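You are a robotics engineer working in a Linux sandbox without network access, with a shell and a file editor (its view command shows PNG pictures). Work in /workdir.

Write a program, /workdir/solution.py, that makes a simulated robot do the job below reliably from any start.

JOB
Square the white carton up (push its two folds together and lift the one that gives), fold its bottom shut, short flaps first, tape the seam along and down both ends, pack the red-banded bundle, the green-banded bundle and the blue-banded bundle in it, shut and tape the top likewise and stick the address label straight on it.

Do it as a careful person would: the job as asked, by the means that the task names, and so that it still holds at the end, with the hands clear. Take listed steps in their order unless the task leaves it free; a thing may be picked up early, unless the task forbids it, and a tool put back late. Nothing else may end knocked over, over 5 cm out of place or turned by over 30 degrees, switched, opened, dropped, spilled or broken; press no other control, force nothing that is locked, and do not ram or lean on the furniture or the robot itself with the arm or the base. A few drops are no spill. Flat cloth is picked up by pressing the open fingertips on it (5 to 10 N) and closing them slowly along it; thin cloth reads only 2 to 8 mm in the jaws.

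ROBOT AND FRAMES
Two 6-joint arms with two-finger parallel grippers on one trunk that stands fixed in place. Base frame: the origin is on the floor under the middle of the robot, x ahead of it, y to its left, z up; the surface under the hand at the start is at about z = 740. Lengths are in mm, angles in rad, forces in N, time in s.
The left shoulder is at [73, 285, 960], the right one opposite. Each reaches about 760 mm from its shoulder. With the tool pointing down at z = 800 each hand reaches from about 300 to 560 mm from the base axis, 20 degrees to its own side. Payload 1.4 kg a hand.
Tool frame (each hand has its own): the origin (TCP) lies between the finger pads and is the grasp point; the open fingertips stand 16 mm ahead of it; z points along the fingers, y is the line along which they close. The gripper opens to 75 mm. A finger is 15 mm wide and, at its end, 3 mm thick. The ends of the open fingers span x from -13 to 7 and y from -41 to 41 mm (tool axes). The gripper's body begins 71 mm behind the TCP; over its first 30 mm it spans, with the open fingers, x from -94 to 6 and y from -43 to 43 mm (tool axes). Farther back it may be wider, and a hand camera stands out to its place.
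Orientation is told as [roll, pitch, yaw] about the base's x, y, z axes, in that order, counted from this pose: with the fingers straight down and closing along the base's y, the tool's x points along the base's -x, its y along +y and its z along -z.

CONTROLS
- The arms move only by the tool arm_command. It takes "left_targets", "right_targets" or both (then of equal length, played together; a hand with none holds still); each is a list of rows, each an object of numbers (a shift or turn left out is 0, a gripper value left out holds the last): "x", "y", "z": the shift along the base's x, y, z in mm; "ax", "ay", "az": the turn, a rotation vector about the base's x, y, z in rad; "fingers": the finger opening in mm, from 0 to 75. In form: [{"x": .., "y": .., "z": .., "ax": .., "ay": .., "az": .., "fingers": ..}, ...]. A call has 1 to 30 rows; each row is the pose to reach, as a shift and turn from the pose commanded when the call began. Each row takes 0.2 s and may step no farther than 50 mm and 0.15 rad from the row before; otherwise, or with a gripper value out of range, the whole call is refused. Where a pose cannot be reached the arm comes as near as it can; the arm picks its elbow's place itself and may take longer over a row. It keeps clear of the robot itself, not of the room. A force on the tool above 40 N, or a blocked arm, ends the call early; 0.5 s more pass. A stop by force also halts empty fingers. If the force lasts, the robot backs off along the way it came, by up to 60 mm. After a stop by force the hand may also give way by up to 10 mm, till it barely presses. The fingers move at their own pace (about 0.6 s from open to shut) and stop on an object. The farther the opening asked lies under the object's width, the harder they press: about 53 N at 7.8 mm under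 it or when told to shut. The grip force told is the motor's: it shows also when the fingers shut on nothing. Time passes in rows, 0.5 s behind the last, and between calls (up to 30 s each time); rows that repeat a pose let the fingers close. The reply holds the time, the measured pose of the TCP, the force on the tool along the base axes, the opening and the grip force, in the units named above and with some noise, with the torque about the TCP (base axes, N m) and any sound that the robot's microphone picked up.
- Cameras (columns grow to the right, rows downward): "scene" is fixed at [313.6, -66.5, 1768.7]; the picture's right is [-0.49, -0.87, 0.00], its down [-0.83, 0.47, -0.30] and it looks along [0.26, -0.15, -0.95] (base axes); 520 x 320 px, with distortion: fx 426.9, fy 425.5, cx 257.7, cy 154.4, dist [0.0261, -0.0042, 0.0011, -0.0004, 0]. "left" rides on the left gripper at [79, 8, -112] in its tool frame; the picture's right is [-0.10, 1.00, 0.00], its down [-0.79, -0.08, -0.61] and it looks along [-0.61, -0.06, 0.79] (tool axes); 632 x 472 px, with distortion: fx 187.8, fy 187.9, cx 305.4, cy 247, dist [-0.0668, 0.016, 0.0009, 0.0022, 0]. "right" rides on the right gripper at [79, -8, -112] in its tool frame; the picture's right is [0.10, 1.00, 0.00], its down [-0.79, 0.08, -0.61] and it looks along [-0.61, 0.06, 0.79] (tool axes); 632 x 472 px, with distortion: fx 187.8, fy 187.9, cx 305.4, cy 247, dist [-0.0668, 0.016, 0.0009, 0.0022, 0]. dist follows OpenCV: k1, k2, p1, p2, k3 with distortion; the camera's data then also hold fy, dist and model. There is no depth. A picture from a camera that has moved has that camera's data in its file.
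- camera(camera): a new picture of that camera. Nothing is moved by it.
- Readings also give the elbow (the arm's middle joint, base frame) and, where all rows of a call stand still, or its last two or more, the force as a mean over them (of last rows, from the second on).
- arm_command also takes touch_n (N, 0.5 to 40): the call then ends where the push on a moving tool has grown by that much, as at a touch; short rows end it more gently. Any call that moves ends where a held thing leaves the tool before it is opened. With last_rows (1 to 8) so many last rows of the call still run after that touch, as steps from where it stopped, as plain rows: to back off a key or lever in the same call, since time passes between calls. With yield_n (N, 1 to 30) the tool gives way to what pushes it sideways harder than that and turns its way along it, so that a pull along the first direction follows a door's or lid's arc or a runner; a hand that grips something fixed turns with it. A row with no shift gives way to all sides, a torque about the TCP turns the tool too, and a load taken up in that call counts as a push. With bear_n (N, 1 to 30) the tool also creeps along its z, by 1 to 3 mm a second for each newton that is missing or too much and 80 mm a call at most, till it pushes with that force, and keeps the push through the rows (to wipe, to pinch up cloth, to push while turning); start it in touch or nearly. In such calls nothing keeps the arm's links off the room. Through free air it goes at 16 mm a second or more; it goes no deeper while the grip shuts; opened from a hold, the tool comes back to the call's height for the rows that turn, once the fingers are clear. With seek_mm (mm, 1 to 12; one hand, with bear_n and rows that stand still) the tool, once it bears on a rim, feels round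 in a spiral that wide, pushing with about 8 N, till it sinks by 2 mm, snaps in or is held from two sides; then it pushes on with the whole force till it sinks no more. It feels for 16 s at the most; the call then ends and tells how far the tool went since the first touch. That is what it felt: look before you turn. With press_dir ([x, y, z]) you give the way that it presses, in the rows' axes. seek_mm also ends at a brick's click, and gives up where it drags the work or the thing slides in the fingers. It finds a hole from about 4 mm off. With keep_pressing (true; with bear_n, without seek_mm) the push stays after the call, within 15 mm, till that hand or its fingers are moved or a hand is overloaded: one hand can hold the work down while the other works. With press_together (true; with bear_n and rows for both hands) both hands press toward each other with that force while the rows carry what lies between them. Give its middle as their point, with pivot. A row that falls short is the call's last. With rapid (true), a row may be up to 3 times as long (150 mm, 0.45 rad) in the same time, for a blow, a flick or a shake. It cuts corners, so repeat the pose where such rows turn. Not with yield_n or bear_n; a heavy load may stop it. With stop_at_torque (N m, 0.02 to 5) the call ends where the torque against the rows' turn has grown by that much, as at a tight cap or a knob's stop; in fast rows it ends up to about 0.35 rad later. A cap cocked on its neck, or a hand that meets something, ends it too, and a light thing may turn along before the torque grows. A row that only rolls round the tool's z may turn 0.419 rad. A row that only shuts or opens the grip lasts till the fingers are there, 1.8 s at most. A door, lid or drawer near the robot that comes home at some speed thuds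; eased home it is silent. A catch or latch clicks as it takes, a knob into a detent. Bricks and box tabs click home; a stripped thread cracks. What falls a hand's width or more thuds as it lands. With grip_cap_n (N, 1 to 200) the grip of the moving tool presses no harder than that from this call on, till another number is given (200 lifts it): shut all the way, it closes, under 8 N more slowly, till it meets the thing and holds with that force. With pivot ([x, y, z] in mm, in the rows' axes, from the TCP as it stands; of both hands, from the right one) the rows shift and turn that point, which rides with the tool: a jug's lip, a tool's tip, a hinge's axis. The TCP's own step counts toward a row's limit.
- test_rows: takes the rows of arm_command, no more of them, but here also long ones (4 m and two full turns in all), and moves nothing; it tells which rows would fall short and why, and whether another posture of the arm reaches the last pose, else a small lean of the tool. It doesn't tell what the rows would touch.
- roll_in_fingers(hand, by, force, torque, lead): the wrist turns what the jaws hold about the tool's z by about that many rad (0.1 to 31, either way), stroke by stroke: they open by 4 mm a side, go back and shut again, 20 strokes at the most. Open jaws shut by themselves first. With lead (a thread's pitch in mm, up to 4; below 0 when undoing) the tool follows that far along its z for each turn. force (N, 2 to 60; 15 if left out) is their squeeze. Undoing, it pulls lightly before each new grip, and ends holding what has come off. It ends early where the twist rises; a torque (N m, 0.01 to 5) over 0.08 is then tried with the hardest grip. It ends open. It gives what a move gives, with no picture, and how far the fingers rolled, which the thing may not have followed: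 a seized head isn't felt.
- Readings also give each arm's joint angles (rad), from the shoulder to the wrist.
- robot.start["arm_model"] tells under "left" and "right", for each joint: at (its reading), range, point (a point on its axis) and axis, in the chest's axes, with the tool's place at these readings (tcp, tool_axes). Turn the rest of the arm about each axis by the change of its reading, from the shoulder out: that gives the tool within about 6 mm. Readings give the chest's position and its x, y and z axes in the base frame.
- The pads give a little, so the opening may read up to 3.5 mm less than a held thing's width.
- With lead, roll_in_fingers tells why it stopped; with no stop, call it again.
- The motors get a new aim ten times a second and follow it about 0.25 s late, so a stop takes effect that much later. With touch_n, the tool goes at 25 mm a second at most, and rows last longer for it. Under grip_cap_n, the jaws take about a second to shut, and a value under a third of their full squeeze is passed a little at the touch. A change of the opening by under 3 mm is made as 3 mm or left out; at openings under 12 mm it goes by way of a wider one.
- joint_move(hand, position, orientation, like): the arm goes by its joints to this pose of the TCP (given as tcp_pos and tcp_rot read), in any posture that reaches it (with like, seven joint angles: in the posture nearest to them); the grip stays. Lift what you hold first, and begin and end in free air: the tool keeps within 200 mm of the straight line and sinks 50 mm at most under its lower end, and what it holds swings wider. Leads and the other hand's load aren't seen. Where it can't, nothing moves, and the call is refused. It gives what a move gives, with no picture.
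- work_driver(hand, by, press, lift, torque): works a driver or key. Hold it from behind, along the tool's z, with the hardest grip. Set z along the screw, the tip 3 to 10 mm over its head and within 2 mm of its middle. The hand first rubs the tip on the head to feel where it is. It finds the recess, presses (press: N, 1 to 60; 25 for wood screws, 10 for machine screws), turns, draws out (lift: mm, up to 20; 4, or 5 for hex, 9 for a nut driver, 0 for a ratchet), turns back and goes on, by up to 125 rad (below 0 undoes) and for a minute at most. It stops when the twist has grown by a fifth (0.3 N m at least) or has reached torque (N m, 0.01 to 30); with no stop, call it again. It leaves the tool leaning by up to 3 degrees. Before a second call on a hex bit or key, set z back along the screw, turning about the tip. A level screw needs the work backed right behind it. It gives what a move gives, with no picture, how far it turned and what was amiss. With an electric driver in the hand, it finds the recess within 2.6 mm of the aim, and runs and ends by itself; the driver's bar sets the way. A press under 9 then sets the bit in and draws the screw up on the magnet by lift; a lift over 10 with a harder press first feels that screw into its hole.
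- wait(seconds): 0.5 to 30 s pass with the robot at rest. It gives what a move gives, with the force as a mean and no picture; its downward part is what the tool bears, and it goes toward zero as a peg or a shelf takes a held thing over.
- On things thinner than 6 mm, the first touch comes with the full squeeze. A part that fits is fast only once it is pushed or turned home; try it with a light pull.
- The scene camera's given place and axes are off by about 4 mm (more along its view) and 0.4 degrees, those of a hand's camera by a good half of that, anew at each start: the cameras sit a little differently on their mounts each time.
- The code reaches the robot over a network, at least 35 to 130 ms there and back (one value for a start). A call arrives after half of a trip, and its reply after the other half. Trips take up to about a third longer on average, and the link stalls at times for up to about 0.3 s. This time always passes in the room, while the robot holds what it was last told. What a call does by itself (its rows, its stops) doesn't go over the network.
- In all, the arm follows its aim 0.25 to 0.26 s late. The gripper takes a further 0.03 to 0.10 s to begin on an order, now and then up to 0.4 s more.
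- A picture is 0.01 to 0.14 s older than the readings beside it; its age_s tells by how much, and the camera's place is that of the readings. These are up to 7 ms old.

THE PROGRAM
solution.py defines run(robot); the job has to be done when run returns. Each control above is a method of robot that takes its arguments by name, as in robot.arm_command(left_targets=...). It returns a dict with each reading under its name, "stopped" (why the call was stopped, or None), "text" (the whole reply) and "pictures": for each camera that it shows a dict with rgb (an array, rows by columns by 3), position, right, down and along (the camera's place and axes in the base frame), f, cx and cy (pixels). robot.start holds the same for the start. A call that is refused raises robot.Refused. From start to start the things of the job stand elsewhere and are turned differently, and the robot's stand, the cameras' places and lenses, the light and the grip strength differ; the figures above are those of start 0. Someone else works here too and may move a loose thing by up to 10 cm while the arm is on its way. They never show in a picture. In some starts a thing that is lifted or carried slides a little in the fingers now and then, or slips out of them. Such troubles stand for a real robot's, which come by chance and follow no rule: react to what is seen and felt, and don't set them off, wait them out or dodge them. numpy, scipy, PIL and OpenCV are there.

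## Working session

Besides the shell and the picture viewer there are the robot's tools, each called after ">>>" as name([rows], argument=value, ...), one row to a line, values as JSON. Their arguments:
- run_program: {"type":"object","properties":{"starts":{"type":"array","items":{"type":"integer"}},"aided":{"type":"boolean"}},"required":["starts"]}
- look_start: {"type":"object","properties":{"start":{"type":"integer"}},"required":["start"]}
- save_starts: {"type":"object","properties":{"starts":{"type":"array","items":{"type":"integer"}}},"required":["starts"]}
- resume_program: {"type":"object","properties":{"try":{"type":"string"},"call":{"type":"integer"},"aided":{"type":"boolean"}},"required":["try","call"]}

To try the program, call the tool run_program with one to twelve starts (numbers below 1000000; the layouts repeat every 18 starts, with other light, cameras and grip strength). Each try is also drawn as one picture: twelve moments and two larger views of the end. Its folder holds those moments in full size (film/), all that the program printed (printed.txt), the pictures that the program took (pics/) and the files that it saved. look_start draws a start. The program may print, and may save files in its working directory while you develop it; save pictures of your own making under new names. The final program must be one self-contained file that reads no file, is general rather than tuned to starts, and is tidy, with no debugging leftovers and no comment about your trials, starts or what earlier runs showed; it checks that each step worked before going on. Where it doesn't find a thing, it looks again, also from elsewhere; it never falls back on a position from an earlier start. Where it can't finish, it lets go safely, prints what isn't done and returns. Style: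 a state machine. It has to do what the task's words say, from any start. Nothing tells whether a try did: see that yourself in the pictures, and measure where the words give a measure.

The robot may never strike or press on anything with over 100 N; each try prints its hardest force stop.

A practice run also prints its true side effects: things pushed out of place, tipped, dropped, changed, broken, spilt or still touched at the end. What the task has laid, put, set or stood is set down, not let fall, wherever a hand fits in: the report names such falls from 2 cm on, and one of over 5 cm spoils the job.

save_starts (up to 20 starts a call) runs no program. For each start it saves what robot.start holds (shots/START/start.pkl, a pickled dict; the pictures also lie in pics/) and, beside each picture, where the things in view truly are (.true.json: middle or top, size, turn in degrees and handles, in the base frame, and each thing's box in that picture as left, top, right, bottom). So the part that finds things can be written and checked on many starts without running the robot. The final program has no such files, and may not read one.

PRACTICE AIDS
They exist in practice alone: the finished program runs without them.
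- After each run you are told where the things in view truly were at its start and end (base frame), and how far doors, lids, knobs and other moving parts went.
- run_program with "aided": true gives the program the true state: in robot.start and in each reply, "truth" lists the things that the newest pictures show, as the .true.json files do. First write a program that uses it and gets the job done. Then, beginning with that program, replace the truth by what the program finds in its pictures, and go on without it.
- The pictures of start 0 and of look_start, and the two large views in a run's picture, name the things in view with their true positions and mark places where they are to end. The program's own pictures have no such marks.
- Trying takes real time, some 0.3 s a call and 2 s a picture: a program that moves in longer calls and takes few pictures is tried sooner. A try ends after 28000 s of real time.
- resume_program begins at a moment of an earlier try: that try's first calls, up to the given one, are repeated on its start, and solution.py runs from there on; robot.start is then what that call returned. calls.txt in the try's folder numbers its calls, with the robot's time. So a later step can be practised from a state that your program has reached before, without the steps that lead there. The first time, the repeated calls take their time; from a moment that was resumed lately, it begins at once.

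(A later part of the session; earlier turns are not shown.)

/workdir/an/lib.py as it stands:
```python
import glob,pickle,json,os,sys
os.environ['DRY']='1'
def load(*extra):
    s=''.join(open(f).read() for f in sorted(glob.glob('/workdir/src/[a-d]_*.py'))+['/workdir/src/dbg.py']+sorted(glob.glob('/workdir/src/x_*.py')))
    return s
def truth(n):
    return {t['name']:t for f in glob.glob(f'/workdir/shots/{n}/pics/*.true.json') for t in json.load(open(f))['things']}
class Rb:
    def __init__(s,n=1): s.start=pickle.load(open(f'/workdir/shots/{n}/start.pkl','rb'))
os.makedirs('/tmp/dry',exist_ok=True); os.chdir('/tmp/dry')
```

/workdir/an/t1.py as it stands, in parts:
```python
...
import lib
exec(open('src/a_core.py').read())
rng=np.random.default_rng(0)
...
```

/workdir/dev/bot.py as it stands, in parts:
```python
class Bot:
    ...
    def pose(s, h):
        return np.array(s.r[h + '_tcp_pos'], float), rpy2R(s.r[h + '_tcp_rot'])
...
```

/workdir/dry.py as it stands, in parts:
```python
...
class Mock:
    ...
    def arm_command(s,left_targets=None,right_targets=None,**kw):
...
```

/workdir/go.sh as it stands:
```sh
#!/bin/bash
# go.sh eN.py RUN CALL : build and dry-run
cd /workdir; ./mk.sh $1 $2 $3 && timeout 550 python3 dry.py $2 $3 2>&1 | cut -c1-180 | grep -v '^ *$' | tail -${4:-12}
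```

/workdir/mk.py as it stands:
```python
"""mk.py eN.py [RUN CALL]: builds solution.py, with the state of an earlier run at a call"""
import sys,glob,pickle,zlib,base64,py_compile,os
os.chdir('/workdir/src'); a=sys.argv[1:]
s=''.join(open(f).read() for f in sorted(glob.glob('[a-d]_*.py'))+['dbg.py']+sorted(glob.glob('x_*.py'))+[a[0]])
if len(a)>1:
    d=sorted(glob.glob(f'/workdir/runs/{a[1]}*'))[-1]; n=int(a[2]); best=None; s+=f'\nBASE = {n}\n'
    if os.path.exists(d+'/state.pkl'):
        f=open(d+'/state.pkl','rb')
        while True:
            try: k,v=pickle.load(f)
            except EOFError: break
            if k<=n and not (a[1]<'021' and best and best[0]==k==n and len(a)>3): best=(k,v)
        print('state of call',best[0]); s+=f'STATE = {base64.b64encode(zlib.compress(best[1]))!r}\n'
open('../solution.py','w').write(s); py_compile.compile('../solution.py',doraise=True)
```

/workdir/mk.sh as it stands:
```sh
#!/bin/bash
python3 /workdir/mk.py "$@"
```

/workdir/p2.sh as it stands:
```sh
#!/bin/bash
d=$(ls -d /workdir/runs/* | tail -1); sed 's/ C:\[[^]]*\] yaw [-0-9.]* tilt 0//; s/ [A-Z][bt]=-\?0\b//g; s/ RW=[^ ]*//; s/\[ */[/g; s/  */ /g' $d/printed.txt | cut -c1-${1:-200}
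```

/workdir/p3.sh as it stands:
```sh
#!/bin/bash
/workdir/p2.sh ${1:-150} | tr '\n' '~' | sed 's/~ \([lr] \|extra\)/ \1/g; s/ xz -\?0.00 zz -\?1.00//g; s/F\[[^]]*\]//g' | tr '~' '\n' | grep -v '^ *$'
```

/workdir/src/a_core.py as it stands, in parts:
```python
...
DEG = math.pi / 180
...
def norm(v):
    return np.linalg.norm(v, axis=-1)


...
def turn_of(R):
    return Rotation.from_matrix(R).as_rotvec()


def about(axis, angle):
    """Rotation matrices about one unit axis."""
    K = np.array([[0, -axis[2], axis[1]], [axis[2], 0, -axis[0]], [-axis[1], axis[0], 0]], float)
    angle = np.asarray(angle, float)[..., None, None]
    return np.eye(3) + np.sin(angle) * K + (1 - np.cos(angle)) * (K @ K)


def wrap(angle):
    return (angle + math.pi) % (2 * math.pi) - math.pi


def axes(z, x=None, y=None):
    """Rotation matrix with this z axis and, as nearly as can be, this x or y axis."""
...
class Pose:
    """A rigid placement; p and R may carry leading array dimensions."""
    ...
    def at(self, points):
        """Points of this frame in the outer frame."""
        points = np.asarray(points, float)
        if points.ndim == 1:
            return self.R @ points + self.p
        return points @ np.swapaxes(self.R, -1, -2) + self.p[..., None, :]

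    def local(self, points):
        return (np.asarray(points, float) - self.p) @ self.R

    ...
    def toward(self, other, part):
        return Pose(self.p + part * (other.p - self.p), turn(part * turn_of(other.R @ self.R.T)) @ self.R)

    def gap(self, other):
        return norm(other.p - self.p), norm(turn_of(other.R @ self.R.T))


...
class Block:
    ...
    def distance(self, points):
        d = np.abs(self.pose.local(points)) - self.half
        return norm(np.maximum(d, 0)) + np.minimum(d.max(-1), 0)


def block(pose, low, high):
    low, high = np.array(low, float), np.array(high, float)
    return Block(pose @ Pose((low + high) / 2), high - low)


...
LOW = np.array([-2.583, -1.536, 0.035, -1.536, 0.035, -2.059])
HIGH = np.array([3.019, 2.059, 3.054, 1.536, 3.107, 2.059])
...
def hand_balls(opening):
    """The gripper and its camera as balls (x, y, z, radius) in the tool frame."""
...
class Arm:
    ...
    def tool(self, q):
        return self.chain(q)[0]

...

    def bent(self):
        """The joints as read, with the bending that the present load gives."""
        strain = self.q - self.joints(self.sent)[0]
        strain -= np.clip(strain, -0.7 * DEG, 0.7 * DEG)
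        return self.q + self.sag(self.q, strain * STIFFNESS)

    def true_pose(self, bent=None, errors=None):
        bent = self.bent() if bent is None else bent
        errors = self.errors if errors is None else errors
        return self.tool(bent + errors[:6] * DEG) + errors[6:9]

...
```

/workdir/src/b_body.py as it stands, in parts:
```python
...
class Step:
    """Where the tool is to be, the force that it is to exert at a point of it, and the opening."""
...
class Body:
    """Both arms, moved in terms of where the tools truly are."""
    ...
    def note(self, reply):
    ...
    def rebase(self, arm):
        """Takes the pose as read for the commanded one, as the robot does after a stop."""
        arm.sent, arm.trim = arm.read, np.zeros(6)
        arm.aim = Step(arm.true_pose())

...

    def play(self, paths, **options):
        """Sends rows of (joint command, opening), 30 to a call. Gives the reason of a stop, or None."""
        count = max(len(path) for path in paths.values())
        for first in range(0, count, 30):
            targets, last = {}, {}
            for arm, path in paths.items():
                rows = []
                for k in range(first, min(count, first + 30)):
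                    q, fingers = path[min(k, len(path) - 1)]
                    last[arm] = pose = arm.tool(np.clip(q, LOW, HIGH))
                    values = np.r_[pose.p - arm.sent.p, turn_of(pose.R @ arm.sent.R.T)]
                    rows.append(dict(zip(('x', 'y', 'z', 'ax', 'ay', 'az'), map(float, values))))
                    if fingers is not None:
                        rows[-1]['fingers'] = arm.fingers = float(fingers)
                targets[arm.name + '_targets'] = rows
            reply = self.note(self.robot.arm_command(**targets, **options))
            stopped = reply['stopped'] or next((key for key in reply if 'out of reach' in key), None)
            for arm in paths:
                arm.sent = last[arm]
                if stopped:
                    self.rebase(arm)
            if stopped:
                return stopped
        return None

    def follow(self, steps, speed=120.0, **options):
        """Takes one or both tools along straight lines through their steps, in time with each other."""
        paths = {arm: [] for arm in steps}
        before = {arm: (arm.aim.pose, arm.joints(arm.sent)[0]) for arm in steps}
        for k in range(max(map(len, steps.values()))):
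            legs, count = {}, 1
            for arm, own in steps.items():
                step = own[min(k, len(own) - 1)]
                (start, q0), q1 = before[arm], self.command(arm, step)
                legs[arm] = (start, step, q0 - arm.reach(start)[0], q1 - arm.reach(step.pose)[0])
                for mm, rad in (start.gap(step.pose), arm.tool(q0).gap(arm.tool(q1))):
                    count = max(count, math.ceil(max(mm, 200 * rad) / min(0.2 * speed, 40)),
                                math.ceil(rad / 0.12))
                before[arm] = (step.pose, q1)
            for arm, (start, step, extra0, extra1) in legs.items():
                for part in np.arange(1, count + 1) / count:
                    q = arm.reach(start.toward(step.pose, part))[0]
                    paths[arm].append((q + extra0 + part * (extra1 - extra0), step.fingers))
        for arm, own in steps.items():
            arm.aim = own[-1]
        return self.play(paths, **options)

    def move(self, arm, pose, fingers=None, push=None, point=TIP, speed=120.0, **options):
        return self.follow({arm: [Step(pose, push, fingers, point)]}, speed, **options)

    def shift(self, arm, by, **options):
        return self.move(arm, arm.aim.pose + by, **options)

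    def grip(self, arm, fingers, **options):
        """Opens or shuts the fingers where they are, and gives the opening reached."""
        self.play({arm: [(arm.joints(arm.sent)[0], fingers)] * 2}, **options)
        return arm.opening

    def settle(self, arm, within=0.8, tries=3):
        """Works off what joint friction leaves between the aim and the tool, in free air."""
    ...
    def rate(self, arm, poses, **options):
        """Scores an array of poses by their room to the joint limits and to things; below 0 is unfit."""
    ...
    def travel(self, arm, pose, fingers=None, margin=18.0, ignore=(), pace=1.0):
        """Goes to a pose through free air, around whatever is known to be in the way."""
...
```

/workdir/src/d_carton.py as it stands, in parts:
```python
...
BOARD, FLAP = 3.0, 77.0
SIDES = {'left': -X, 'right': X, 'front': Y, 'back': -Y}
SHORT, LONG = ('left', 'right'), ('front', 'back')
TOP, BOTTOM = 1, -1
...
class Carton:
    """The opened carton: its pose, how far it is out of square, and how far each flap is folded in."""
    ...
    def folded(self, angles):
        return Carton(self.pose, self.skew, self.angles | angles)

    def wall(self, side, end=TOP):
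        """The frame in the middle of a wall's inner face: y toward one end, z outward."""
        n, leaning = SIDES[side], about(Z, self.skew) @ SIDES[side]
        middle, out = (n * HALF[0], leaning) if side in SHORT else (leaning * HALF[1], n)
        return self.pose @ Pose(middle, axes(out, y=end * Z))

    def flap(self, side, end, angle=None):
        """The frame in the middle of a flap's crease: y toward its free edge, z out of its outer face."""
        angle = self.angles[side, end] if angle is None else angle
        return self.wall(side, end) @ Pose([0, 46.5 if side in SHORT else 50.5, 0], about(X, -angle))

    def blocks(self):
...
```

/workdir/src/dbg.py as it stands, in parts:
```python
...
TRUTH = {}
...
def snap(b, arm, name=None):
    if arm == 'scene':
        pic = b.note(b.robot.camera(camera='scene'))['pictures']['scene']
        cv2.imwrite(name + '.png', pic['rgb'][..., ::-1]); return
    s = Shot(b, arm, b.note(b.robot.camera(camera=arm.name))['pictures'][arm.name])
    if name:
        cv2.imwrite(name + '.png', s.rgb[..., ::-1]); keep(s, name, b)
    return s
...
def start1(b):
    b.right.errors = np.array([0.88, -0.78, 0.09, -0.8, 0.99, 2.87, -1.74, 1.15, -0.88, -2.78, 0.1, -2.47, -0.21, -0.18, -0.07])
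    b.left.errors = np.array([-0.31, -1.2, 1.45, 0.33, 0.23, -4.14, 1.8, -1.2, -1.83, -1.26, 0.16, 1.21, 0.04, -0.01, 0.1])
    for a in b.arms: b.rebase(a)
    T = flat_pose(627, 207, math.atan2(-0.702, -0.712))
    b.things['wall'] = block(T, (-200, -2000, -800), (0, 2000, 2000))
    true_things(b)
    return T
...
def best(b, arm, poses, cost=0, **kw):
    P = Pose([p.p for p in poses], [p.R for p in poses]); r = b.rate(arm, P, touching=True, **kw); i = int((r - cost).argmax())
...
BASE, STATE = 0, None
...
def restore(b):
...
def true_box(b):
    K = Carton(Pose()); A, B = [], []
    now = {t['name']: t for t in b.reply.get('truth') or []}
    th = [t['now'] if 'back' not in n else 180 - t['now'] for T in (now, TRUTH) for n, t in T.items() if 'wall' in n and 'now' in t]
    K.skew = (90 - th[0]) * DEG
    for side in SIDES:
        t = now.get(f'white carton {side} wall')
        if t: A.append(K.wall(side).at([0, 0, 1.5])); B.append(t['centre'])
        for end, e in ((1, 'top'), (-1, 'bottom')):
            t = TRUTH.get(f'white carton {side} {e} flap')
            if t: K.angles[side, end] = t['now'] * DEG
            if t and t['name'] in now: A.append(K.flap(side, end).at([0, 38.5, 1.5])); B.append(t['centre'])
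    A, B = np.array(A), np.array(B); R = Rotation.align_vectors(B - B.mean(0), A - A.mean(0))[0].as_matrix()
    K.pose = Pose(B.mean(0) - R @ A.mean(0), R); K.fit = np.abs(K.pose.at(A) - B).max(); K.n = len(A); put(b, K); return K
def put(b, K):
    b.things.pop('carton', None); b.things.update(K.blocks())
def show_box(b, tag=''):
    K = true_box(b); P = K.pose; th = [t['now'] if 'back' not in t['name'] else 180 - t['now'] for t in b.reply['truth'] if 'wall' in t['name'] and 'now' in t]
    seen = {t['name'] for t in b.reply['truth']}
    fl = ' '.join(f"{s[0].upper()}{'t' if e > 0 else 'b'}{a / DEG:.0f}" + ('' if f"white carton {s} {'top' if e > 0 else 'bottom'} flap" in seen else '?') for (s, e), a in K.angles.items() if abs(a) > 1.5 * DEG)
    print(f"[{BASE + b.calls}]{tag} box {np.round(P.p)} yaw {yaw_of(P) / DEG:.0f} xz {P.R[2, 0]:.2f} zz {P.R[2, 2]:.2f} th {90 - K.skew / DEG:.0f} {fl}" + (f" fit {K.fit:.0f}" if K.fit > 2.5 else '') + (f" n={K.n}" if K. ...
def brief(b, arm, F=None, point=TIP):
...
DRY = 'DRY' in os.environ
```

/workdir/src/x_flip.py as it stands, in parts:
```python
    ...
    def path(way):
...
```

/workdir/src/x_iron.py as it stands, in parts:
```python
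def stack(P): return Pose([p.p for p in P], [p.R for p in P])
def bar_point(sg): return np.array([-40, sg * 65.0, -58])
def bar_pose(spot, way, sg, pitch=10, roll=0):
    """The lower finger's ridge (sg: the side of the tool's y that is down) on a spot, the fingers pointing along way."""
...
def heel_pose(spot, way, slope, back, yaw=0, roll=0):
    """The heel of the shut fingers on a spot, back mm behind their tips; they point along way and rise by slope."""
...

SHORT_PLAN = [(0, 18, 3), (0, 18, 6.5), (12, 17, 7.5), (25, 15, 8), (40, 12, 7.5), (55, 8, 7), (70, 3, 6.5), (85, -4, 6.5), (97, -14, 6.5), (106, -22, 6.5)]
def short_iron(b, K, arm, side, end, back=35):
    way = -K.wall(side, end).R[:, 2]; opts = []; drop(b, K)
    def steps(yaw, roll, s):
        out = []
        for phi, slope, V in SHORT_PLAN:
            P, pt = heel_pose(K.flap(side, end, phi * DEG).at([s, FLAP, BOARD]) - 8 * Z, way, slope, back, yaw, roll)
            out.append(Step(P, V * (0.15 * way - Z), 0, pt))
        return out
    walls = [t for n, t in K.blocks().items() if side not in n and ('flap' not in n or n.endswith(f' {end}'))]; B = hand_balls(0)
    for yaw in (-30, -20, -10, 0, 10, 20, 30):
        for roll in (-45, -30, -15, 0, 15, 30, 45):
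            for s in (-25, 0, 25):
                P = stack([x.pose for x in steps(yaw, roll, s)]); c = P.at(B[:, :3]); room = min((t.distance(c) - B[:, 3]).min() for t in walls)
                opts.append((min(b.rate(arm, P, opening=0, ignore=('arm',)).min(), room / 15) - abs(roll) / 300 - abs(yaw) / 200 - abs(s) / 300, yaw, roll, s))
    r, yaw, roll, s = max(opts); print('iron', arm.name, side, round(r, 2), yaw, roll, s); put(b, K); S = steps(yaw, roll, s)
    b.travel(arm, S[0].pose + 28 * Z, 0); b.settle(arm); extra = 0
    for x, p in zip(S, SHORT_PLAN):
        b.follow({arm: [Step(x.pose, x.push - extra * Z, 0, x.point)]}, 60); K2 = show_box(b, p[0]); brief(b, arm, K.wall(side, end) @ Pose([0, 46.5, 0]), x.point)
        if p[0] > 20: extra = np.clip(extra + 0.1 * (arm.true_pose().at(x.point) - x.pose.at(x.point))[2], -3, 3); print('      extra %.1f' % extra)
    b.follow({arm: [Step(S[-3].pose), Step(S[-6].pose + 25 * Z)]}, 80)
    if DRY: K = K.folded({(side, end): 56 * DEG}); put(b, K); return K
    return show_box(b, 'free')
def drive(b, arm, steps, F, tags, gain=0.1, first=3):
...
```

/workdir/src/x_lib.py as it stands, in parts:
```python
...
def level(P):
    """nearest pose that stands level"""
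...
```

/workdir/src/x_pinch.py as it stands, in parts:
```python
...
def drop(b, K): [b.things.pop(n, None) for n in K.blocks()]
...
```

View /workdir/v/a.png

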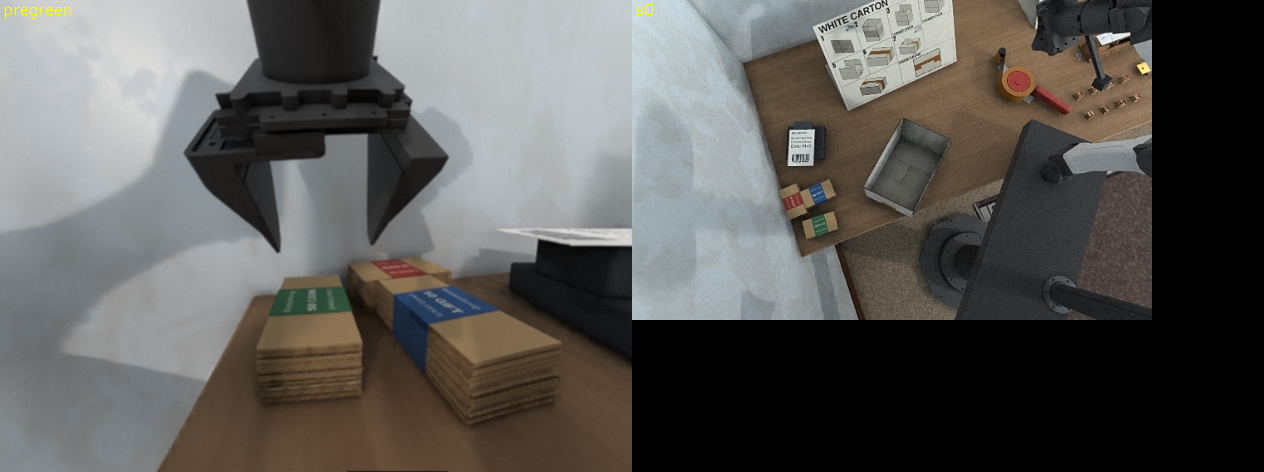

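```bash
cd /workdir; python3 - <<'E'
s=open('src/b_body.py').read()
a=s.index("    def play("); z=s.index("    def follow(")
s=s[:a]+'''    def play(self, paths, **options):
        """Sends rows of (joint command, opening), 30 to a call. Gives the reason of a stop, or None."""
        rows = {arm: [(arm.sent, None)] for arm in paths}
        for k in range(max(map(len, paths.values()))):
            aims = {arm: path[min(k, len(path) - 1)] for arm, path in paths.items()}
            legs = {arm: (rows[arm][-1][0], arm.tool(np.clip(q, LOW, HIGH))) for arm, (q, _) in aims.items()}
            count = max(1, math.ceil(max(np.max(np.divide(a.gap(b), (49, 0.147))) for a, b in legs.values())))
            for arm, (a, b) in legs.items():
                rows[arm] += [(a.toward(b, (n + 1) / count), aims[arm][1]) for n in range(count)]
        for first in range(1, len(rows[arm]), 30):
            targets = {}
            for arm, own in rows.items():
                targets[arm.name + '_targets'] = [arm.row(*aim) for aim in own[first:first + 30]]
                arm.sent = own[first:first + 30][-1][0]
            reply = self.note(self.robot.arm_command(**targets, **options))
            stopped = reply['stopped'] or next((key for key in reply if 'out of reach' in key), None)
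            if stopped:
                for arm in paths:
                    self.rebase(arm)
                return stopped
        return None

'''+s[z:]
open('src/b_body.py','w').write(s)
s=open('src/a_core.py').read()
s=s.replace('''    def bent(self):''','''    def row(self, pose, fingers):
        """A row of arm_command that leads to a pose."""
        values = np.r_[pose.p - self.sent.p, turn_of(pose.R @ self.sent.R.T)]
        row = dict(zip(('x', 'y', 'z', 'ax', 'ay', 'az'), map(float, values)))
        if fingers is not None:
            row['fingers'] = self.fingers = float(fingers)
        return row

    def bent(self):''')
open('src/a_core.py','w').write(s)
s=open('src/d_carton.py').read()
s=s.replace("'front': Y, 'back': -Y","'front': -Y, 'back': Y")
s=s.replace('''    def wall(self, side, end=TOP):''','''    def turned_over(self):
        """The same carton with the names of its ends, and of its front and back, exchanged."""
        across = {'front': 'back', 'back': 'front'}
        angles = {(across.get(side, side), -end): angle for (side, end), angle in self.angles.items()}
        return Carton(self.pose @ Pose(R=about(X, math.pi)), -self.skew, angles)

    def wall(self, side, end=TOP):''')
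open('src/d_carton.py','w').write(s)
s=open('src/dbg.py').read()
s=s.replace("""        t = now.get(f'white carton {side} wall')""","""        ts = {'front': 'back', 'back': 'front'}.get(side, side); t = now.get(f'white carton {ts} wall')""").replace("TRUTH.get(f'white carton {side} {e} flap')","TRUTH.get(f'white carton {ts} {e} flap')")
s=s.replace("K.fit = np.abs(K.pose.at(A) - B).max(); K.n = len(A); put(b, K); return K","fit = np.abs(K.pose.at(A) - B).max()\n    if R[2, 2] < -0.7: K = K.turned_over()\n    K.fit = fit; K.n = len(A); put(b, K); return K")
a=s.index("    fl = ' '.join"); z=s.index("    print(f\"[{BASE + b.calls}]{tag} box")
s=s[:a]+"""    fl = ' '.join(f"{s[0].upper()}{a / DEG:.0f}" for (s, e), a in K.angles.items() if e > 0) + ''.join(f" {s[0]}{a / DEG:.0f}" for (s, e), a in K.angles.items() if e < 0 and 3 < abs(a / DEG) < 86)\n"""+s[z:]
s=s.replace("""(f" fit {K.fit:.0f}" if K.fit > 2.5 else '')""","""(f" fit {K.fit:.0f}" if K.fit > 4 else '')""")
s=s.replace("""xz {P.R[2, 0]:.2f} zz {P.R[2, 2]:.2f} th""","""{'' if P.R[2, 2] > 0.9995 else np.round(P.R[2], 2)} th""")
open('src/dbg.py','w').write(s)
E
sed -i "s/ xz -\\\\?0.00 zz -\\\\?1.00//" p3.sh
cat > src/x_shut.py <<'E'
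def lid(K): return K.pose @ Pose(50.5 * Z)
def iron_short(b, K, arm, side, plan):
    way = -K.wall(side).R[:, 2]; opts = []; drop(b, K)
    def steps(yaw, roll, s):
        out = []
        for phi, slope, V in plan:
            P, pt = heel_pose(K.flap(side, TOP, phi * DEG).at([s, FLAP, BOARD]) - 8 * Z, way, slope, 35, yaw, roll)
            out.append(Step(P, V * (0.15 * way - Z), 0, pt))
        return out
    walls = [t for n, t in K.blocks().items() if side not in n and not n.endswith('-1')]; B = hand_balls(0)
    for yaw in (-30, -20, -10, 0, 10, 20, 30):
        for roll in (-45, -30, -15, 0, 15, 30, 45):
            for s in (-25, 0, 25):
                P = stack([x.pose for x in steps(yaw, roll, s)]); c = P.at(B[:, :3]); room = min((t.distance(c) - B[:, 3]).min() for t in walls)
                opts.append((min(b.rate(arm, P, opening=0, ignore=('arm',)).min(), room / 15) - abs(roll) / 300 - abs(yaw) / 200 - abs(s) / 300, yaw, roll, s))
    r, yaw, roll, s = max(opts); print('iron', arm.name, side, round(r, 2), yaw, roll, s); put(b, K); S = steps(yaw, roll, s)
    b.travel(arm, S[0].pose + 28 * Z, 0); b.settle(arm); drive(b, arm, S, lid(K), [p[0] for p in plan], first=3)
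    b.follow({arm: [Step(S[-2].pose), Step(S[4].pose + 25 * Z)]}, 80)
    if DRY: K = K.folded({(side, TOP): 50 * DEG}); put(b, K); return K
    K = show_box(b, 'free'); K.pose = level(K.pose); return K
def again(b, K, **a):
    if DRY: K = K.folded({(s, TOP): v * DEG for s, v in a.items()}); put(b, K); return K
    K = show_box(b); K.pose = level(K.pose); return K
def shut(b, K, plan):
    L, R = b.left, b.right
    K = iron_short(b, K, L, 'left', plan); b.shift(L, 60 * Z - 120 * K.pose.R[:, 0])
    K = iron_short(b, K, R, 'right', plan); F = lid(K); t = -F.R[:, 0]
    def hold(h, V):
        P, pt = heel_pose(F.at([-5, 18, h]), t, 0, 59, 0, -8); return Step(P, -V * Z, 0, pt)
    def bar(side, phi, V, roll):
        n = -K.wall(side).R[:, 2]
        return Step(bar_pose(K.flap(side, TOP, phi * DEG).at([0, FLAP, BOARD]) + 90 * t, -t, 1, 8, np.sign(n[0]) * roll), V * (0.12 * n - Z), 75, bar_point(1))
    def tips(h, V):
        P, pt = heel_pose(F.at([65, -32, h]), t, -14, 0, 0, -8); return Step(P, -V * Z, 0, pt)
    b.travel(R, hold(90, 0).pose, 0); b.settle(R); drive(b, R, [hold(*x) for x in ((45, 1), (30, 5), (15, 8), (2, 11), (0, 12))], F, 'abcde', first=9); K = again(b, K, left=90, right=90)
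    S = [bar('front', *x) for x in ((0, 3, 12), (0, 7, 12), (12, 9, 12), (25, 9.5, 10), (40, 9, 8), (55, 8.5, 5), (70, 8, 2), (82, 8, 0), (90, 9, 0))]
    b.travel(L, S[0].pose + 25 * Z, 75); b.settle(L); drive(b, L, S[:5], F, (0, 0, 12, 25, 40))
    b.follow({R: [hold(10, 0), Step(hold(60, 0).pose + -30 * t), Step(hold(110, 0).pose + -80 * t)]}, 80); show_box(b, 'R off')
    drive(b, L, S[5:], F, (55, 70, 82, 90), first=9); K = again(b, K, front=90); F = lid(K); t = -F.R[:, 0]
    b.travel(R, tips(30, 0).pose, 0); b.settle(R); drive(b, R, [tips(4, 3), tips(4, 11)], F, 'ab', first=9)
    S = [bar('back', *x) for x in ((0, 3, 12), (0, 7, 12), (12, 9, 12), (25, 9.5, 10), (40, 8.5, 8), (55, 7, 5), (70, 6.5, 2), (90, 8, 0), (90, 12, 0))]
    b.follow({L: [Step(L.true_pose()), Step(L.true_pose() + 100 * Z), Step(S[0].pose + 25 * Z)]}, 100); b.settle(L); show_box(b, 'over')
    drive(b, L, S, F, (0, 0, 12, 25, 40, 55, 70, 90, 90), first=9)
    b.follow({R: [tips(4, 0), tips(50, 0)]}, 80); return again(b, K, back=90)
E
sed -i "s/; print('      extra %.1f' % extra)$//" src/x_iron.py
cat > src/e59.py <<'E'
def run(robot):
    b = Body(robot); restore(b); L, R = b.left, b.right
    for n in list(b.things):
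        if 'bundle' in n: del b.things[n]
    K = show_box(b); K.pose = level(K.pose)
    K = shut(b, K, SHORT_PLAN[:8] + [(96, -8, 6.5)]); snap(b, R, 'r0')
    print(' ' * 2500)
E
tail -1 runs/074_start1/calls.txt; ./go.sh e59.py 074 467 190 | cut -c1-170 | grep -v '^   [lr] \|box' | tail
```

```text
467 781.3 s camera
           ~~~~~~~~~^^^^^^^^^^^^^^^^^^^^^^^^^^^^^^^^^^^
  File "/workdir/solution.py", line 396, in move
    return self.follow({arm: [Step(pose, push, fingers, point)]}, speed, **options)
           ~~~~~~~~~~~^^^^^^^^^^^^^^^^^^^^^^^^^^^^^^^^^^^^^^^^^^^^^^^^^^^^^^^^^^^^^
  File "/workdir/solution.py", line 381, in follow
    (start, q0), q1 = before[arm], self.command(arm, step)
                                   ~~~~~~~~~~~~^^^^^^^^^^^
  File "/workdir/solution.py", line 348, in command
    raise Failed(f'the {arm.name} arm cannot reach {np.round(step.pose.p)}')
<run_path>.Failed: the left arm cannot reach [ 413.   10. 1003.]
```

```bash
cd /workdir; sed -i 's/; b.shift(L, 60 \* Z - 120 \* K.pose.R\[:, 0\])/; home(b, L)/' src/x_shut.py; ./go.sh e59.py 074 467 190 | cut -c1-170 | grep -v '^   [lr] \|box' | tail
```

```text
state of call 466
iron left left 0.77 -30 0 25
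iron right right 1.0 0 0 0
```

>>> resume_program(try="074_start1", call=467, aided=true)

```text
start 1: the program ran to its end; ended at 879 s after 70 calls; force stops 0; side effects: order carton front top is still touched; bundle green was dropped, not set down; green-banded bundle was let fall 18 cm into its place; picture: runs/076_start1/film.png
truly, at the start (base frame, mm): red-banded bundle middle [689.0, 39.0, 757.0], turned 144.0 degrees; white carton inside top [359.0, -190.0, 818.0], turned -107.0 degrees; green-banded bundle middle [497.0, -15.0, 757.0], turned 33.0 degrees; blue-banded bundle middle [592.0, -75.0, 757.0], turned -135.0 degrees; address label middle [763.0, -82.0, 815.0], turned -155.0 degrees; white carton left bottom flap middle [331.0, -145.0, 748.0], turned to 0.0 degrees (shut 90.0, open 0.0); white carton front bottom flap middle [317.0, -177.0, 742.0], turned to 0.0 degrees (shut 90.0, open 0.0); white carton left wall middle [412.0, -169.0, 748.0], turned to 2.0 degrees (shut 90.0, open 0.0); white carton back bottom flap middle [274.0, -321.0, 751.0], turned to 0.0 degrees (shut 90.0, open 0.0); white carton back wall middle [359.0, -346.0, 751.0], turned to 178.0 degrees (shut 90.0, open 0.0); white carton left top flap middle [494.0, -193.0, 748.0], turned to 0.0 degrees (shut 90.0, open 0.0); white carton front top flap middle [487.0, -228.0, 742.0], turned to 0.0 degrees (shut 90.0, open 0.0); white carton back top flap middle [444.0, -372.0, 751.0], turned to 0.0 degrees (shut 90.0, open 0.0); red tape gun middle [199.0, -571.0, 769.0], turned -15.0 degrees; carton leaflet middle [647.0, -493.0, 873.0], turned -129.0 degrees
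truly, at the end (base frame, mm): white carton middle [485.0, -178.0, 792.0], turned -97.0 degrees; red-banded bundle middle [432.0, -189.0, 763.0], turned -96.0 degrees; green-banded bundle middle [353.0, -142.0, 774.0], turned -97.0 degrees; blue-banded bundle middle [397.0, -176.0, 795.0], turned -98.0 degrees; address label middle [763.0, -82.0, 815.0], turned -155.0 degrees; white carton right top flap middle [398.0, -245.0, 841.0], turned to 88.0 degrees (shut 90.0, open 0.0); white carton back top flap middle [347.0, -168.0, 878.0], turned to 23.5 degrees (shut 90.0, open 0.0); white carton front top flap middle [484.0, -178.0, 881.0], turned to 1.2 degrees (shut 90.0, open 0.0); white carton right wall middle [395.0, -284.0, 792.0], turned to 87.5 degrees (shut 90.0, open 0.0); white carton left top flap middle [418.0, -99.0, 847.0], turned to 78.5 degrees (shut 90.0, open 0.0); white carton back wall middle [331.0, -167.0, 793.0], turned to 92.5 degrees (shut 90.0, open 0.0); white carton right bottom flap middle [398.0, -245.0, 745.0], turned to 89.7 degrees (shut 90.0, open 0.0); white carton back bottom flap middle [369.0, -171.0, 742.0], turned to 90.0 degrees (shut 90.0, open 0.0); white carton front bottom flap middle [447.0, -174.0, 742.0], turned to 90.0 degrees (shut 90.0, open 0.0); white carton left wall middle [421.0, -61.0, 792.0], turned to 87.5 degrees (shut 90.0, open 0.0); white carton left bottom flap middle [418.0, -99.0, 745.0], turned to 89.7 degrees (shut 90.0, open 0.0)
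truly, parts that move: white carton left bottom flap turns from 90 (shut) to 0 (open) degrees: 0 at the start, 0 to 89.7 on the way, 89.7 at the end; white carton front bottom flap turns from 90 (shut) to 0 (open) degrees: 0 at the start, 0 to 90 on the way, 90 at the end; white carton left wall turns from 90 (shut) to 0 (open) degrees: 2 at the start, 2 to 87.5 on the way, 87.5 at the end; white carton back bottom flap turns from 90 (shut) to 0 (open) degrees: 0 at the start, 0 to 90 on the way, 90 at the end; white carton back wall turns from 90 (shut) to 0 (open) degrees: 178 at the start, 92.5 to 178 on the way, 92.5 at the end; white carton left top flap turns from 90 (shut) to 0 (open) degrees: 0 at the start, -0.8 to 100.2 on the way, 78.5 at the end; white carton front top flap turns from 90 (shut) to 0 (open) degrees: 0 at the start, -1.6 to 1.6 on the way, 1.2 at the end; white carton back top flap turns from 90 (shut) to 0 (open) degrees: 0 at the start, 0 to 41.5 on the way, 23.5 at the end
```

```bash
cd /workdir; ./p3.sh | cut -c1-150 | sed 's/ 793\.\]/]/; s/\. / /g; s/yaw //; s/box //'; tail -1 runs/076_start1/calls.txt
```

```text
[467] [439 -148.] -94 th 87 L-1 R0 F1 B-1
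iron left left 0.77 -30 0 25
[472]0 [439 -148.] -94 th 87 L0 R0 F1 B-1 l [-108 -26 67.] off[4 -1 2.] 
[473]0 [439 -148.] -94 th 87 L1 R0 F1 B-1 l [-108 -26 67.] off[4 -1 2.] 
[474]12 [439 -148.] -94 th 87 L11 R0 F1 B-1 l [-93 -25 66.] off[2 -0 2.] 
[475]25 [439 -148.] -94 th 87 L27 R0 F1 B-1 l [-74 -24 60.] off[5 0 1.] 
[476]40 [439 -148.] -94 th 87 L44 R0 F1 B-1 l [-56 -23 46.] off[6 0 -3.] 
[477]55 [439 -148.] -94 th 87 L61 R0 F1 B-1 l [-43 -21 27.] off[4 1 -8.] 
[478]70 [439 -148.] -94 th 87 L69 R0 F1 B-1 l [-38 -21 17.] off[-1 1 -1.] 
[479]85 [439 -148.] -94 th 87 L89 R0 F1 B-1 l [-35 -21 -1.] off[-2 0 1.] 
[480]96 [439 -148.] -94 th 87 L90 R0 F1 B-1 l [-34 -21 -6.] off[-2 1 11.] 
[481]free [439 -148.] -94 th 87 L47 R0 F1 B-1
iron right right 1.0 0 0 0
[487]0 [439 -148.] -94 th 87 L47 R0 F1 B-1 r [113 0 63.] off[0 -0 -2.] 
[488]0 [439 -148.] -94 th 87 L47 R0 F1 B-1 r [113 0 62.] off[0 0 -3.] 
[489]12 [439 -148.] -94 th 87 L47 R12 F0 B-1 r [98 -1 61.] off[1 -1 -3.] 
[490]25 [439 -148.] -94 th 87 L47 R26 F0 B-1 r [80 -2 55.] off[-0 -0 -4.] 
[491]40 [439 -148.] -94 th 87 L47 R42 F0 B-1 r [63 -3 45.] off[0 -1 -4.] 
[492]55 [439 -148.] -94 th 87 L47 R58 F0 B-1 r [49 -3 29.] off[1 -0 -5.] 
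[493]70 [439 -148.] -94 th 87 L47 R72 F0 B-1 r [42 -5 13.] off[3 -1 -4.] 
[494]85 [439 -148.] -94 th 87 L47 R86 F0 B-1 r [39 -5 -4.] off[5 -1 -1.] 
[495]96 [439 -148.] -94 th 87 L47 R89 F0 B-1 r [39 -5 -8.] off[6 -1 9.] 
[496]free [439 -147.] -94 th 87 L47 R46 F0 B-1
[499]a [440 -148.] -94 th 87 L47 R49 F0 B-1 r [-5 16 49.] off[0 -2 4.] 
[500]b [439 -151.] -94 th 87 L48 R59 F0 B-1 r [-8 17 41.] off[-3 -1 11.] 
[501]c [439 -151.] -94 th 87 L49 R64 F0 B-1 r [-11 17 38.] off[-6 -1 23.] 
[502]d [429 -167.] -92 th 88 L98 R97 F0 B-1 r [-4 8 -12.] off[1 -10 -14.] 
[503]e [430 -167.] -92 th 88 L99 R97 F0 B-1 r [-4 8 -11.] off[1 -10 -11.] 
[503] [430 -167.] -92 th 88 L99 R97 F0 B-1
[508]0 [429 -167.] -92 th 88 L100 R97 F1 B-1 l [-67 -88 72.] off[-3 -2 -5.] 
[509]0 [429 -167.] -92 th 88 L100 R97 F1 B-1 l [-67 -87 72.] off[-3 -1 -5.] 
[510]12 [429 -167.] -92 th 88 L100 R97 F11 B-1 l [-68 -75 71.] off[-3 -5 -5.] 
[511]25 [429 -167.] -92 th 88 L100 R97 F24 B-1 l [-68 -58 66.] off[-2 -4 -5.] 
[512]40 [429 -167 792.] -92 th 88 L100 R97 F42 B-1 l [-68 -38 54.] off[-2 -3 -7.] 
[513]R off [432 -171.] -94 th 88 L73 R88 F18 B-1
[514]55 [432 -172 792.] -94 th 88 L74 R88 F18 B-1 l [-50 -32 72.] off[16 -10 26.] 
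[515]70 [440 -173 792.] -94 th 87 L74 R88 F19 B-1 l [-49 -23 71.] off[17 -11 42.] 
[516]82 [447 -175 792.] -94 th 87 L74 R88 F20 B-1 l [-46 -15 71.] off[21 -8 57.] 
[517]90 [447 -175 792.] -94 th 87 L75 R88 F21 B-1 l [-45 -13 71.] off[22 -7 68.] 
[517] [447 -175 792.] -94 th 87 L75 R88 F21 B-1
[522]a [447 -176 792.] -94 th 87 L78 R88 F26 B-1 r [66 -16 20.] off[1 16 16.] 
[523]b [447 -176 792.] -94 th 87 L80 R88 F29 B-1 r [67 -9 16.] off[2 23 12.] 
[526]over [423 -174 792.] -101 th 87 L79 R89 F26 B-1
[527]0 [423 -174 792.] -101 th 87 L79 R90 F26 B-1 l [-94 76 68.] off[-1 -2 -9.] 
[528]0 [423 -174 792.] -101 th 87 L79 R90 F26 B-1 l [-94 75 68.] off[-0 -3 -9.] 
[529]12 [421 -174 792.] -100 th 87 L79 R94 F26 B1 l [-93 68 70.] off[1 6 -6.] 
[530]25 [416 -173 792.] -98 th 87 L79 R97 F26 B1 l [-96 58 71.] off[-3 13 0.] 
[531]40 [411 -173 792.] -97 th 87 L79 R101 F26 B1 l [-98 50 73.] off[-5 22 12.] 
[532]55 [408 -172 792.] -97 th 88 L79 R101 F25 B2 l [-99 44 74.] off[-5 31 27.] 
[533]70 [408 -172 792.] -97 th 88 L79 R102 F25 B2 l [-98 44 74.] off[-5 41 45.] 
[534]90 [408 -172 792.] -97 th 88 L78 R102 F25 B1 l [-98 44 76.] off[-4 46 73.] 
[535]90 [408 -173.] -97 th 88 L78 R102 F25 B1 l [-98 43 75.] off[-4 45 72.] 
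[536] [408 -173 792.] -97 th 88 L78 R88 F24 B1
537 878.6 s camera
```

```bash
cd /workdir; cat film.py | head -20; ls runs/076_start1/film; sed -n '497,517p' runs/076_start1/calls.txt | tr '\n' ';'; python3 film.py - 4 5 6 7 8 9
```

```text
import cv2,glob,numpy as np,sys
a=sys.argv[1:]; d=sorted(glob.glob('/workdir/runs/'+(a[0] if a and a[0]!='-' else '')+'*'))[-1]; f=sorted(glob.glob(d+'/film/*.png'))
idx=[int(i) for i in a[1:]] or range(0,12,2); n=3 if len(idx)>4 else 2; w=400 if n==3 else 560
ims=[cv2.resize(cv2.imread(f[i]),(w,w*3//4),interpolation=cv2.INTER_AREA) for i in idx]
for im,i in zip(ims,idx): cv2.putText(im,f[i].split('/')[-1][:-4],(3,14),0,0.5,(0,255,255),1)
while len(ims)%n: ims.append(ims[0]*0)
cv2.imwrite('/workdir/v/a.png',np.vstack([np.hstack(ims[i:i+n]) for i in range(0,len(ims),n)]))
00_680s.png
01_716s.png
02_716s.png
03_754s.png
04_754s.png
05_781s.png
06_781s.png
07_824s.png
08_824s.png
09_868s.png
10_868s.png
11_879s.png
497 825.6 s arm_command;498 826.4 s arm_command;499 828.0 s arm_command;500 829.2 s arm_command;501 830.5 s arm_command;502 831.7 s arm_command;503 832.5 s arm_command;504 836.6 s arm_command;505 837.4 s arm_command;506 838.2 s arm_command;507 839.0 s arm_command;508 840.4 s arm_command;509 841.7 s arm_command;510 842.7 s arm_command;511 843.7 s arm_command;512 844.7 s arm_command;513 848.4 s arm_command;514 849.6 s arm_command;515 850.6 s arm_command;516 851.8 s arm_command;517 852.8 s arm_command;
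```

View /workdir/v/a.png

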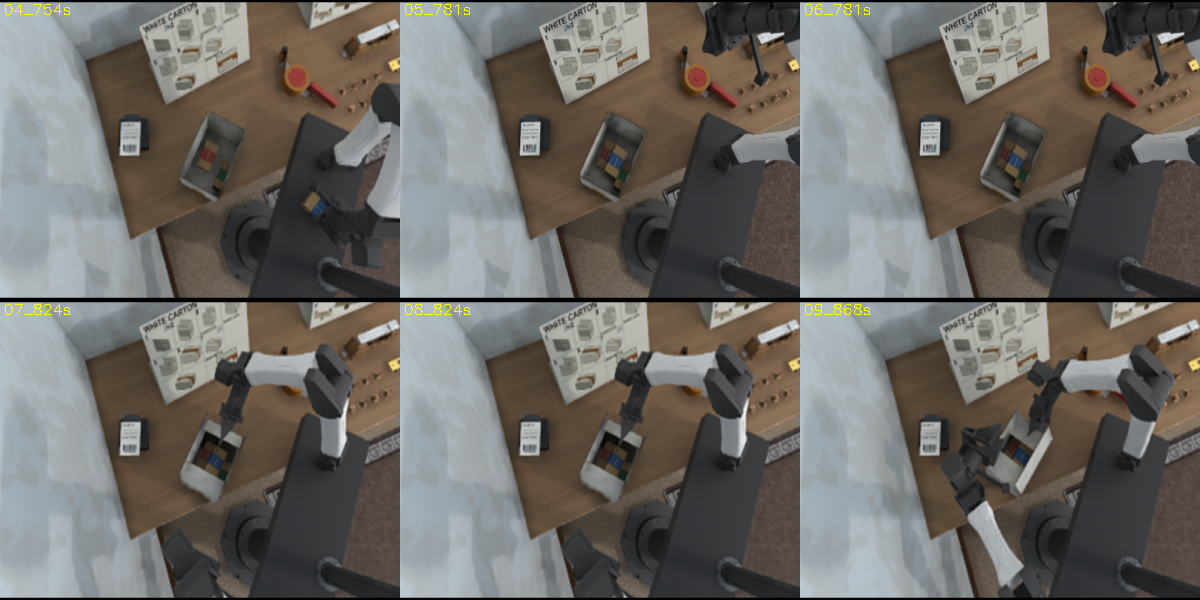

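```bash
cd /workdir; cat > /tmp/a.py <<'E'
exec(open('/workdir/an/lib.py').read()); exec(load())
for n in range(18):
    T=truth(n); l=T.get('address label'); f=T.get('label feeder')
    if n==1: print(l,f)
    if l:
        c=np.array(l['centre']); a=(l['yaw']-90)*DEG; e=c[:2]+45*np.array([math.cos(a),math.sin(a)])
        print(n,c,l['yaw'],'front',np.round(e),'L %.0f %.0f R %.0f %.0f'%(norm(e-[60,300]),wrap(math.atan2(e[1]-300,e[0]-60)-a-math.pi)/DEG,norm(e-[60,-300]),wrap(math.atan2(e[1]+300,e[0]-60)-a-math.pi)/DEG))
E
python3 /tmp/a.py; sed -n '274,290p' runs/072_start1/calls.txt | tr '\n' ';'; grep -n "box\|tape" runs/072_start1/printed.txt | head -5 | cut -c1-200
```

```text
0 [ 766. -201.  815.] -109.0 front [ 723. -186.] L 823 -17 R 673 29
{'name': 'address label', 'centre': [763.0, -82.0, 815.0], 'size': [76.0, 114.0, 0.0], 'yaw': -155.0, 'tilt': 0, 'foot_top_z': [814.0, 816.0], 'box': [276, 331, 298, 338]} None
1 [763. -82. 815.] -155.0 front [744. -41.] L 764 38 R 731 86
2 [667. -33. 815.] -127.0 front [631.  -6.] L 648 9 R 642 64
3 [ 632. -172.  815.] -129.0 front [ 597. -144.] L 697 -1 R 559 55
4 [ 689. -204.  815.] -125.0 front [ 652. -178.] L 761 -4 R 605 47
5 [679.  99. 815.] -129.0 front [644. 127.] L 609 23 R 724 75
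6 [ 590. -110.  815.] -135.0 front [558. -78.] L 625 8 R 545 69
7 [ 709. -129.  815.] -126.0 front [ 673. -103.] L 733 3 R 644 54
8 [ 660. -149.  815.] -109.0 front [ 617. -134.] L 707 -19 R 582 36
9 [735. -76. 815.] -134.0 front [703. -45.] L 729 16 R 691 66
10 [ 645. -217.  815.] -109.0 front [ 602. -202.] L 739 -24 R 551 29
11 [ 725. -115.  815.] -141.0 front [697. -80.] L 741 20 R 674 70
12 [ 741. -181.  815.] -140.0 front [ 712. -147.] L 790 16 R 670 63
13 [ 667. -176.  815.] -138.0 front [ 637. -143.] L 727 11 R 598 63
14 [ 590. -110.  815.] -135.0 front [558. -78.] L 625 8 R 545 69
15 [ 626. -145.  815.] -135.0 front [ 594. -113.] L 675 7 R 566 64
16 [ 680. -128.  815.] -164.0 front [668. -85.] L 719 42 R 645 94
17 [ 773. -175.  815.] -120.0 front [ 734. -152.] L 812 -4 R 690 42
274 480.1 s arm_command;275 485.5 s arm_command;276 486.3 s arm_command;277 487.1 s arm_command;278 487.9 s arm_command;279 489.9 s arm_command;280 490.7 s arm_command;281 492.1 s arm_command;282 493.5 s arm_command;283 499.8 s arm_command;284 500.6 s arm_command;285 501.4 s arm_command;286 502.2 s arm_command;287 506.5 s arm_command;288 507.3 s arm_command;289 508.1 s arm_command;290 508.9 s arm_command;1:[273] box [ 449. -177.  865.] yaw -96 xz -0.00 zz -1.00 th 87 Lb90 Rb90 Fb90 Bb90
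2:     {'name': 'red tape gun', 'centre': [188.0, -576.0, 769.0], 'size': [307.0, 125.0, 58.0], 'yaw': -15.0, 'tilt': 0, 'foot_top_z': [740.0, 798.0], 'handles': [[93.0, -569.0, 769.0]]}
4:[291] box [ 449. -179.  866.] yaw -96 xz -0.00 zz -1.00 th 87 Lb90 Rb90 Fb90 Bb90
7:[292] box [ 448. -182.  866.] yaw -96 xz -0.00 zz -1.00 th 87 Lb90 Rb90 Fb90 Bb90
10:[293] box [ 448. -182.  866.] yaw -95 xz 0.00 zz -1.00 th 87 Lb90 Rb90 Fb90 Bb90 fit 3
```

```bash
cd /workdir; cat > src/x_label.py <<'E'
def true_label():
    t = TRUTH['address label']; return Pose(t['centre'], about(Z, t['yaw'] * DEG))
def label_truth(b, tag=''):
    for t in b.reply.get('truth') or []:
        if 'label' in t['name']: print(BASE + b.calls, tag, {k: v for k, v in t.items() if k not in ('box',)})
def label_grip(heading, pitch, up, spot=(24, -43)):
    """heading: 0 along the label from its free end, 90 from its side; up: the side of the tool's y that is on top"""
    d = about(Z, heading * DEG) @ Y * math.cos(pitch * DEG) - Z * math.sin(pitch * DEG); R = axes(d, y=up * Z)
    return Pose(np.array([*spot, 0]) - R @ [-3, 0, 8], R)
E
cat > src/e60.py <<'E'
def run(robot):
    b = Body(robot); T = start1(b); L, R = b.left, b.right; A = true_label()
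    b.things['address label'] = block(A, (-60, -17, -75), (60, 85, 3))
    for h in (50, 65, 80, 95):
        print(h, [[round(float(b.rate(R, stack([A @ label_grip(h, p, up)]), opening=24)[0]), 1) for p in (0, 12, 25, 35)] for up in (1, -1)])
    P = best(b, R, [A @ label_grip(h, 22, up) for h in range(50, 110, 5) for up in (1, -1)], opening=24); print(A.local(P.p), P.R.T @ A.R)
    b.travel(R, P @ Pose(-110 * Z) + 50 * Z, 30); b.settle(R); snap(b, R, 'a0'); label_truth(b)
    b.move(R, P @ Pose(-50 * Z), speed=60); b.settle(R); snap(b, R, 'a1'); brief(b, R, A)
    print(' ' * 2500)
E
./mk.sh e60.py; python3 dry.py shots/1 2>&1 | cut -c1-200 | grep -v '^ *$' | tail -14
```

```text
50 [[-0.2, 0.8, 0.8, 0.2], [-4.0, -2.9, -4.8, -7.8]]
65 [[-0.2, 0.4, 0.5, 0.5], [-0.2, 0.8, 0.7, -1.9]]
80 [[-0.2, -0.2, -0.1, -0.1], [-0.2, 0.8, 0.8, 0.8]]
95 [[-0.6, -0.6, -0.6, -0.4], [-0.2, 0.6, 0.6, 0.6]]
best right 0 of 24 rate 1.00
[ 27.75 -50.07   3.  ] [[-0.64 -0.77 -0.  ]
 [-0.29  0.24  0.93]
 [-0.71  0.6  -0.37]]
2  {'name': 'address label', 'centre': [763.0, -82.0, 815.0], 'size': [76.0, 114.0, 0.0], 'yaw': -155.0, 'tilt': 0, 'foot_top_z': [814.0, 816.0]}
2  {'name': 'address label', 'centre': [763.0, -82.0, 815.0], 'size': [76.0, 114.0, 0.0], 'yaw': -155.0, 'tilt': 0, 'foot_top_z': [814.0, 816.0]}
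2  {'name': 'address label', 'centre': [763.0, -82.0, 815.0], 'size': [76.0, 114.0, 0.0], 'yaw': -155.0, 'tilt': 0, 'foot_top_z': [814.0, 816.0]}
   r [ 52. -70.  16.] off[ 0.  0. -0.] F[-0. -0. -0.]
```

```bash
cd /workdir; python3 - <<'E'
s=open('src/e60.py').read()
a=s.index("    for h in (50"); z=s.index("    P = best")
s=s[:a]+s[z:]
s=s.replace("    print(' ' * 2500)","""    b.move(R, P, speed=40); b.settle(R); snap(b, R, 'a2'); brief(b, R, A); print(b.grip(R, 0)); snap(b, R, 'a3'); label_truth(b); b.things.pop('address label')
    for k in range(1, 6):
        b.move(R, P + A.R @ [0, -25 * k, 4 * k], speed=40); brief(b, R, A); snap(b, R, f'b{k}'); label_truth(b)
    snap(b, L, 'l0'); snap(b, 'scene', 's0')
    print(' ' * 2500)""")
open('src/e60.py','w').write(s)
E
./mk.sh e60.py; python3 dry.py shots/1 2>&1 | cut -c1-100 | grep -v '^ *$' | tail -3
```

```text
18  {'name': 'address label', 'centre': [763.0, -82.0, 815.0], 'size': [76.0, 114.0, 0.0], 'yaw': -1
18  {'name': 'address label', 'centre': [763.0, -82.0, 815.0], 'size': [76.0, 114.0, 0.0], 'yaw': -1
18  {'name': 'address label', 'centre': [763.0, -82.0, 815.0], 'size': [76.0, 114.0, 0.0], 'yaw': -1
```

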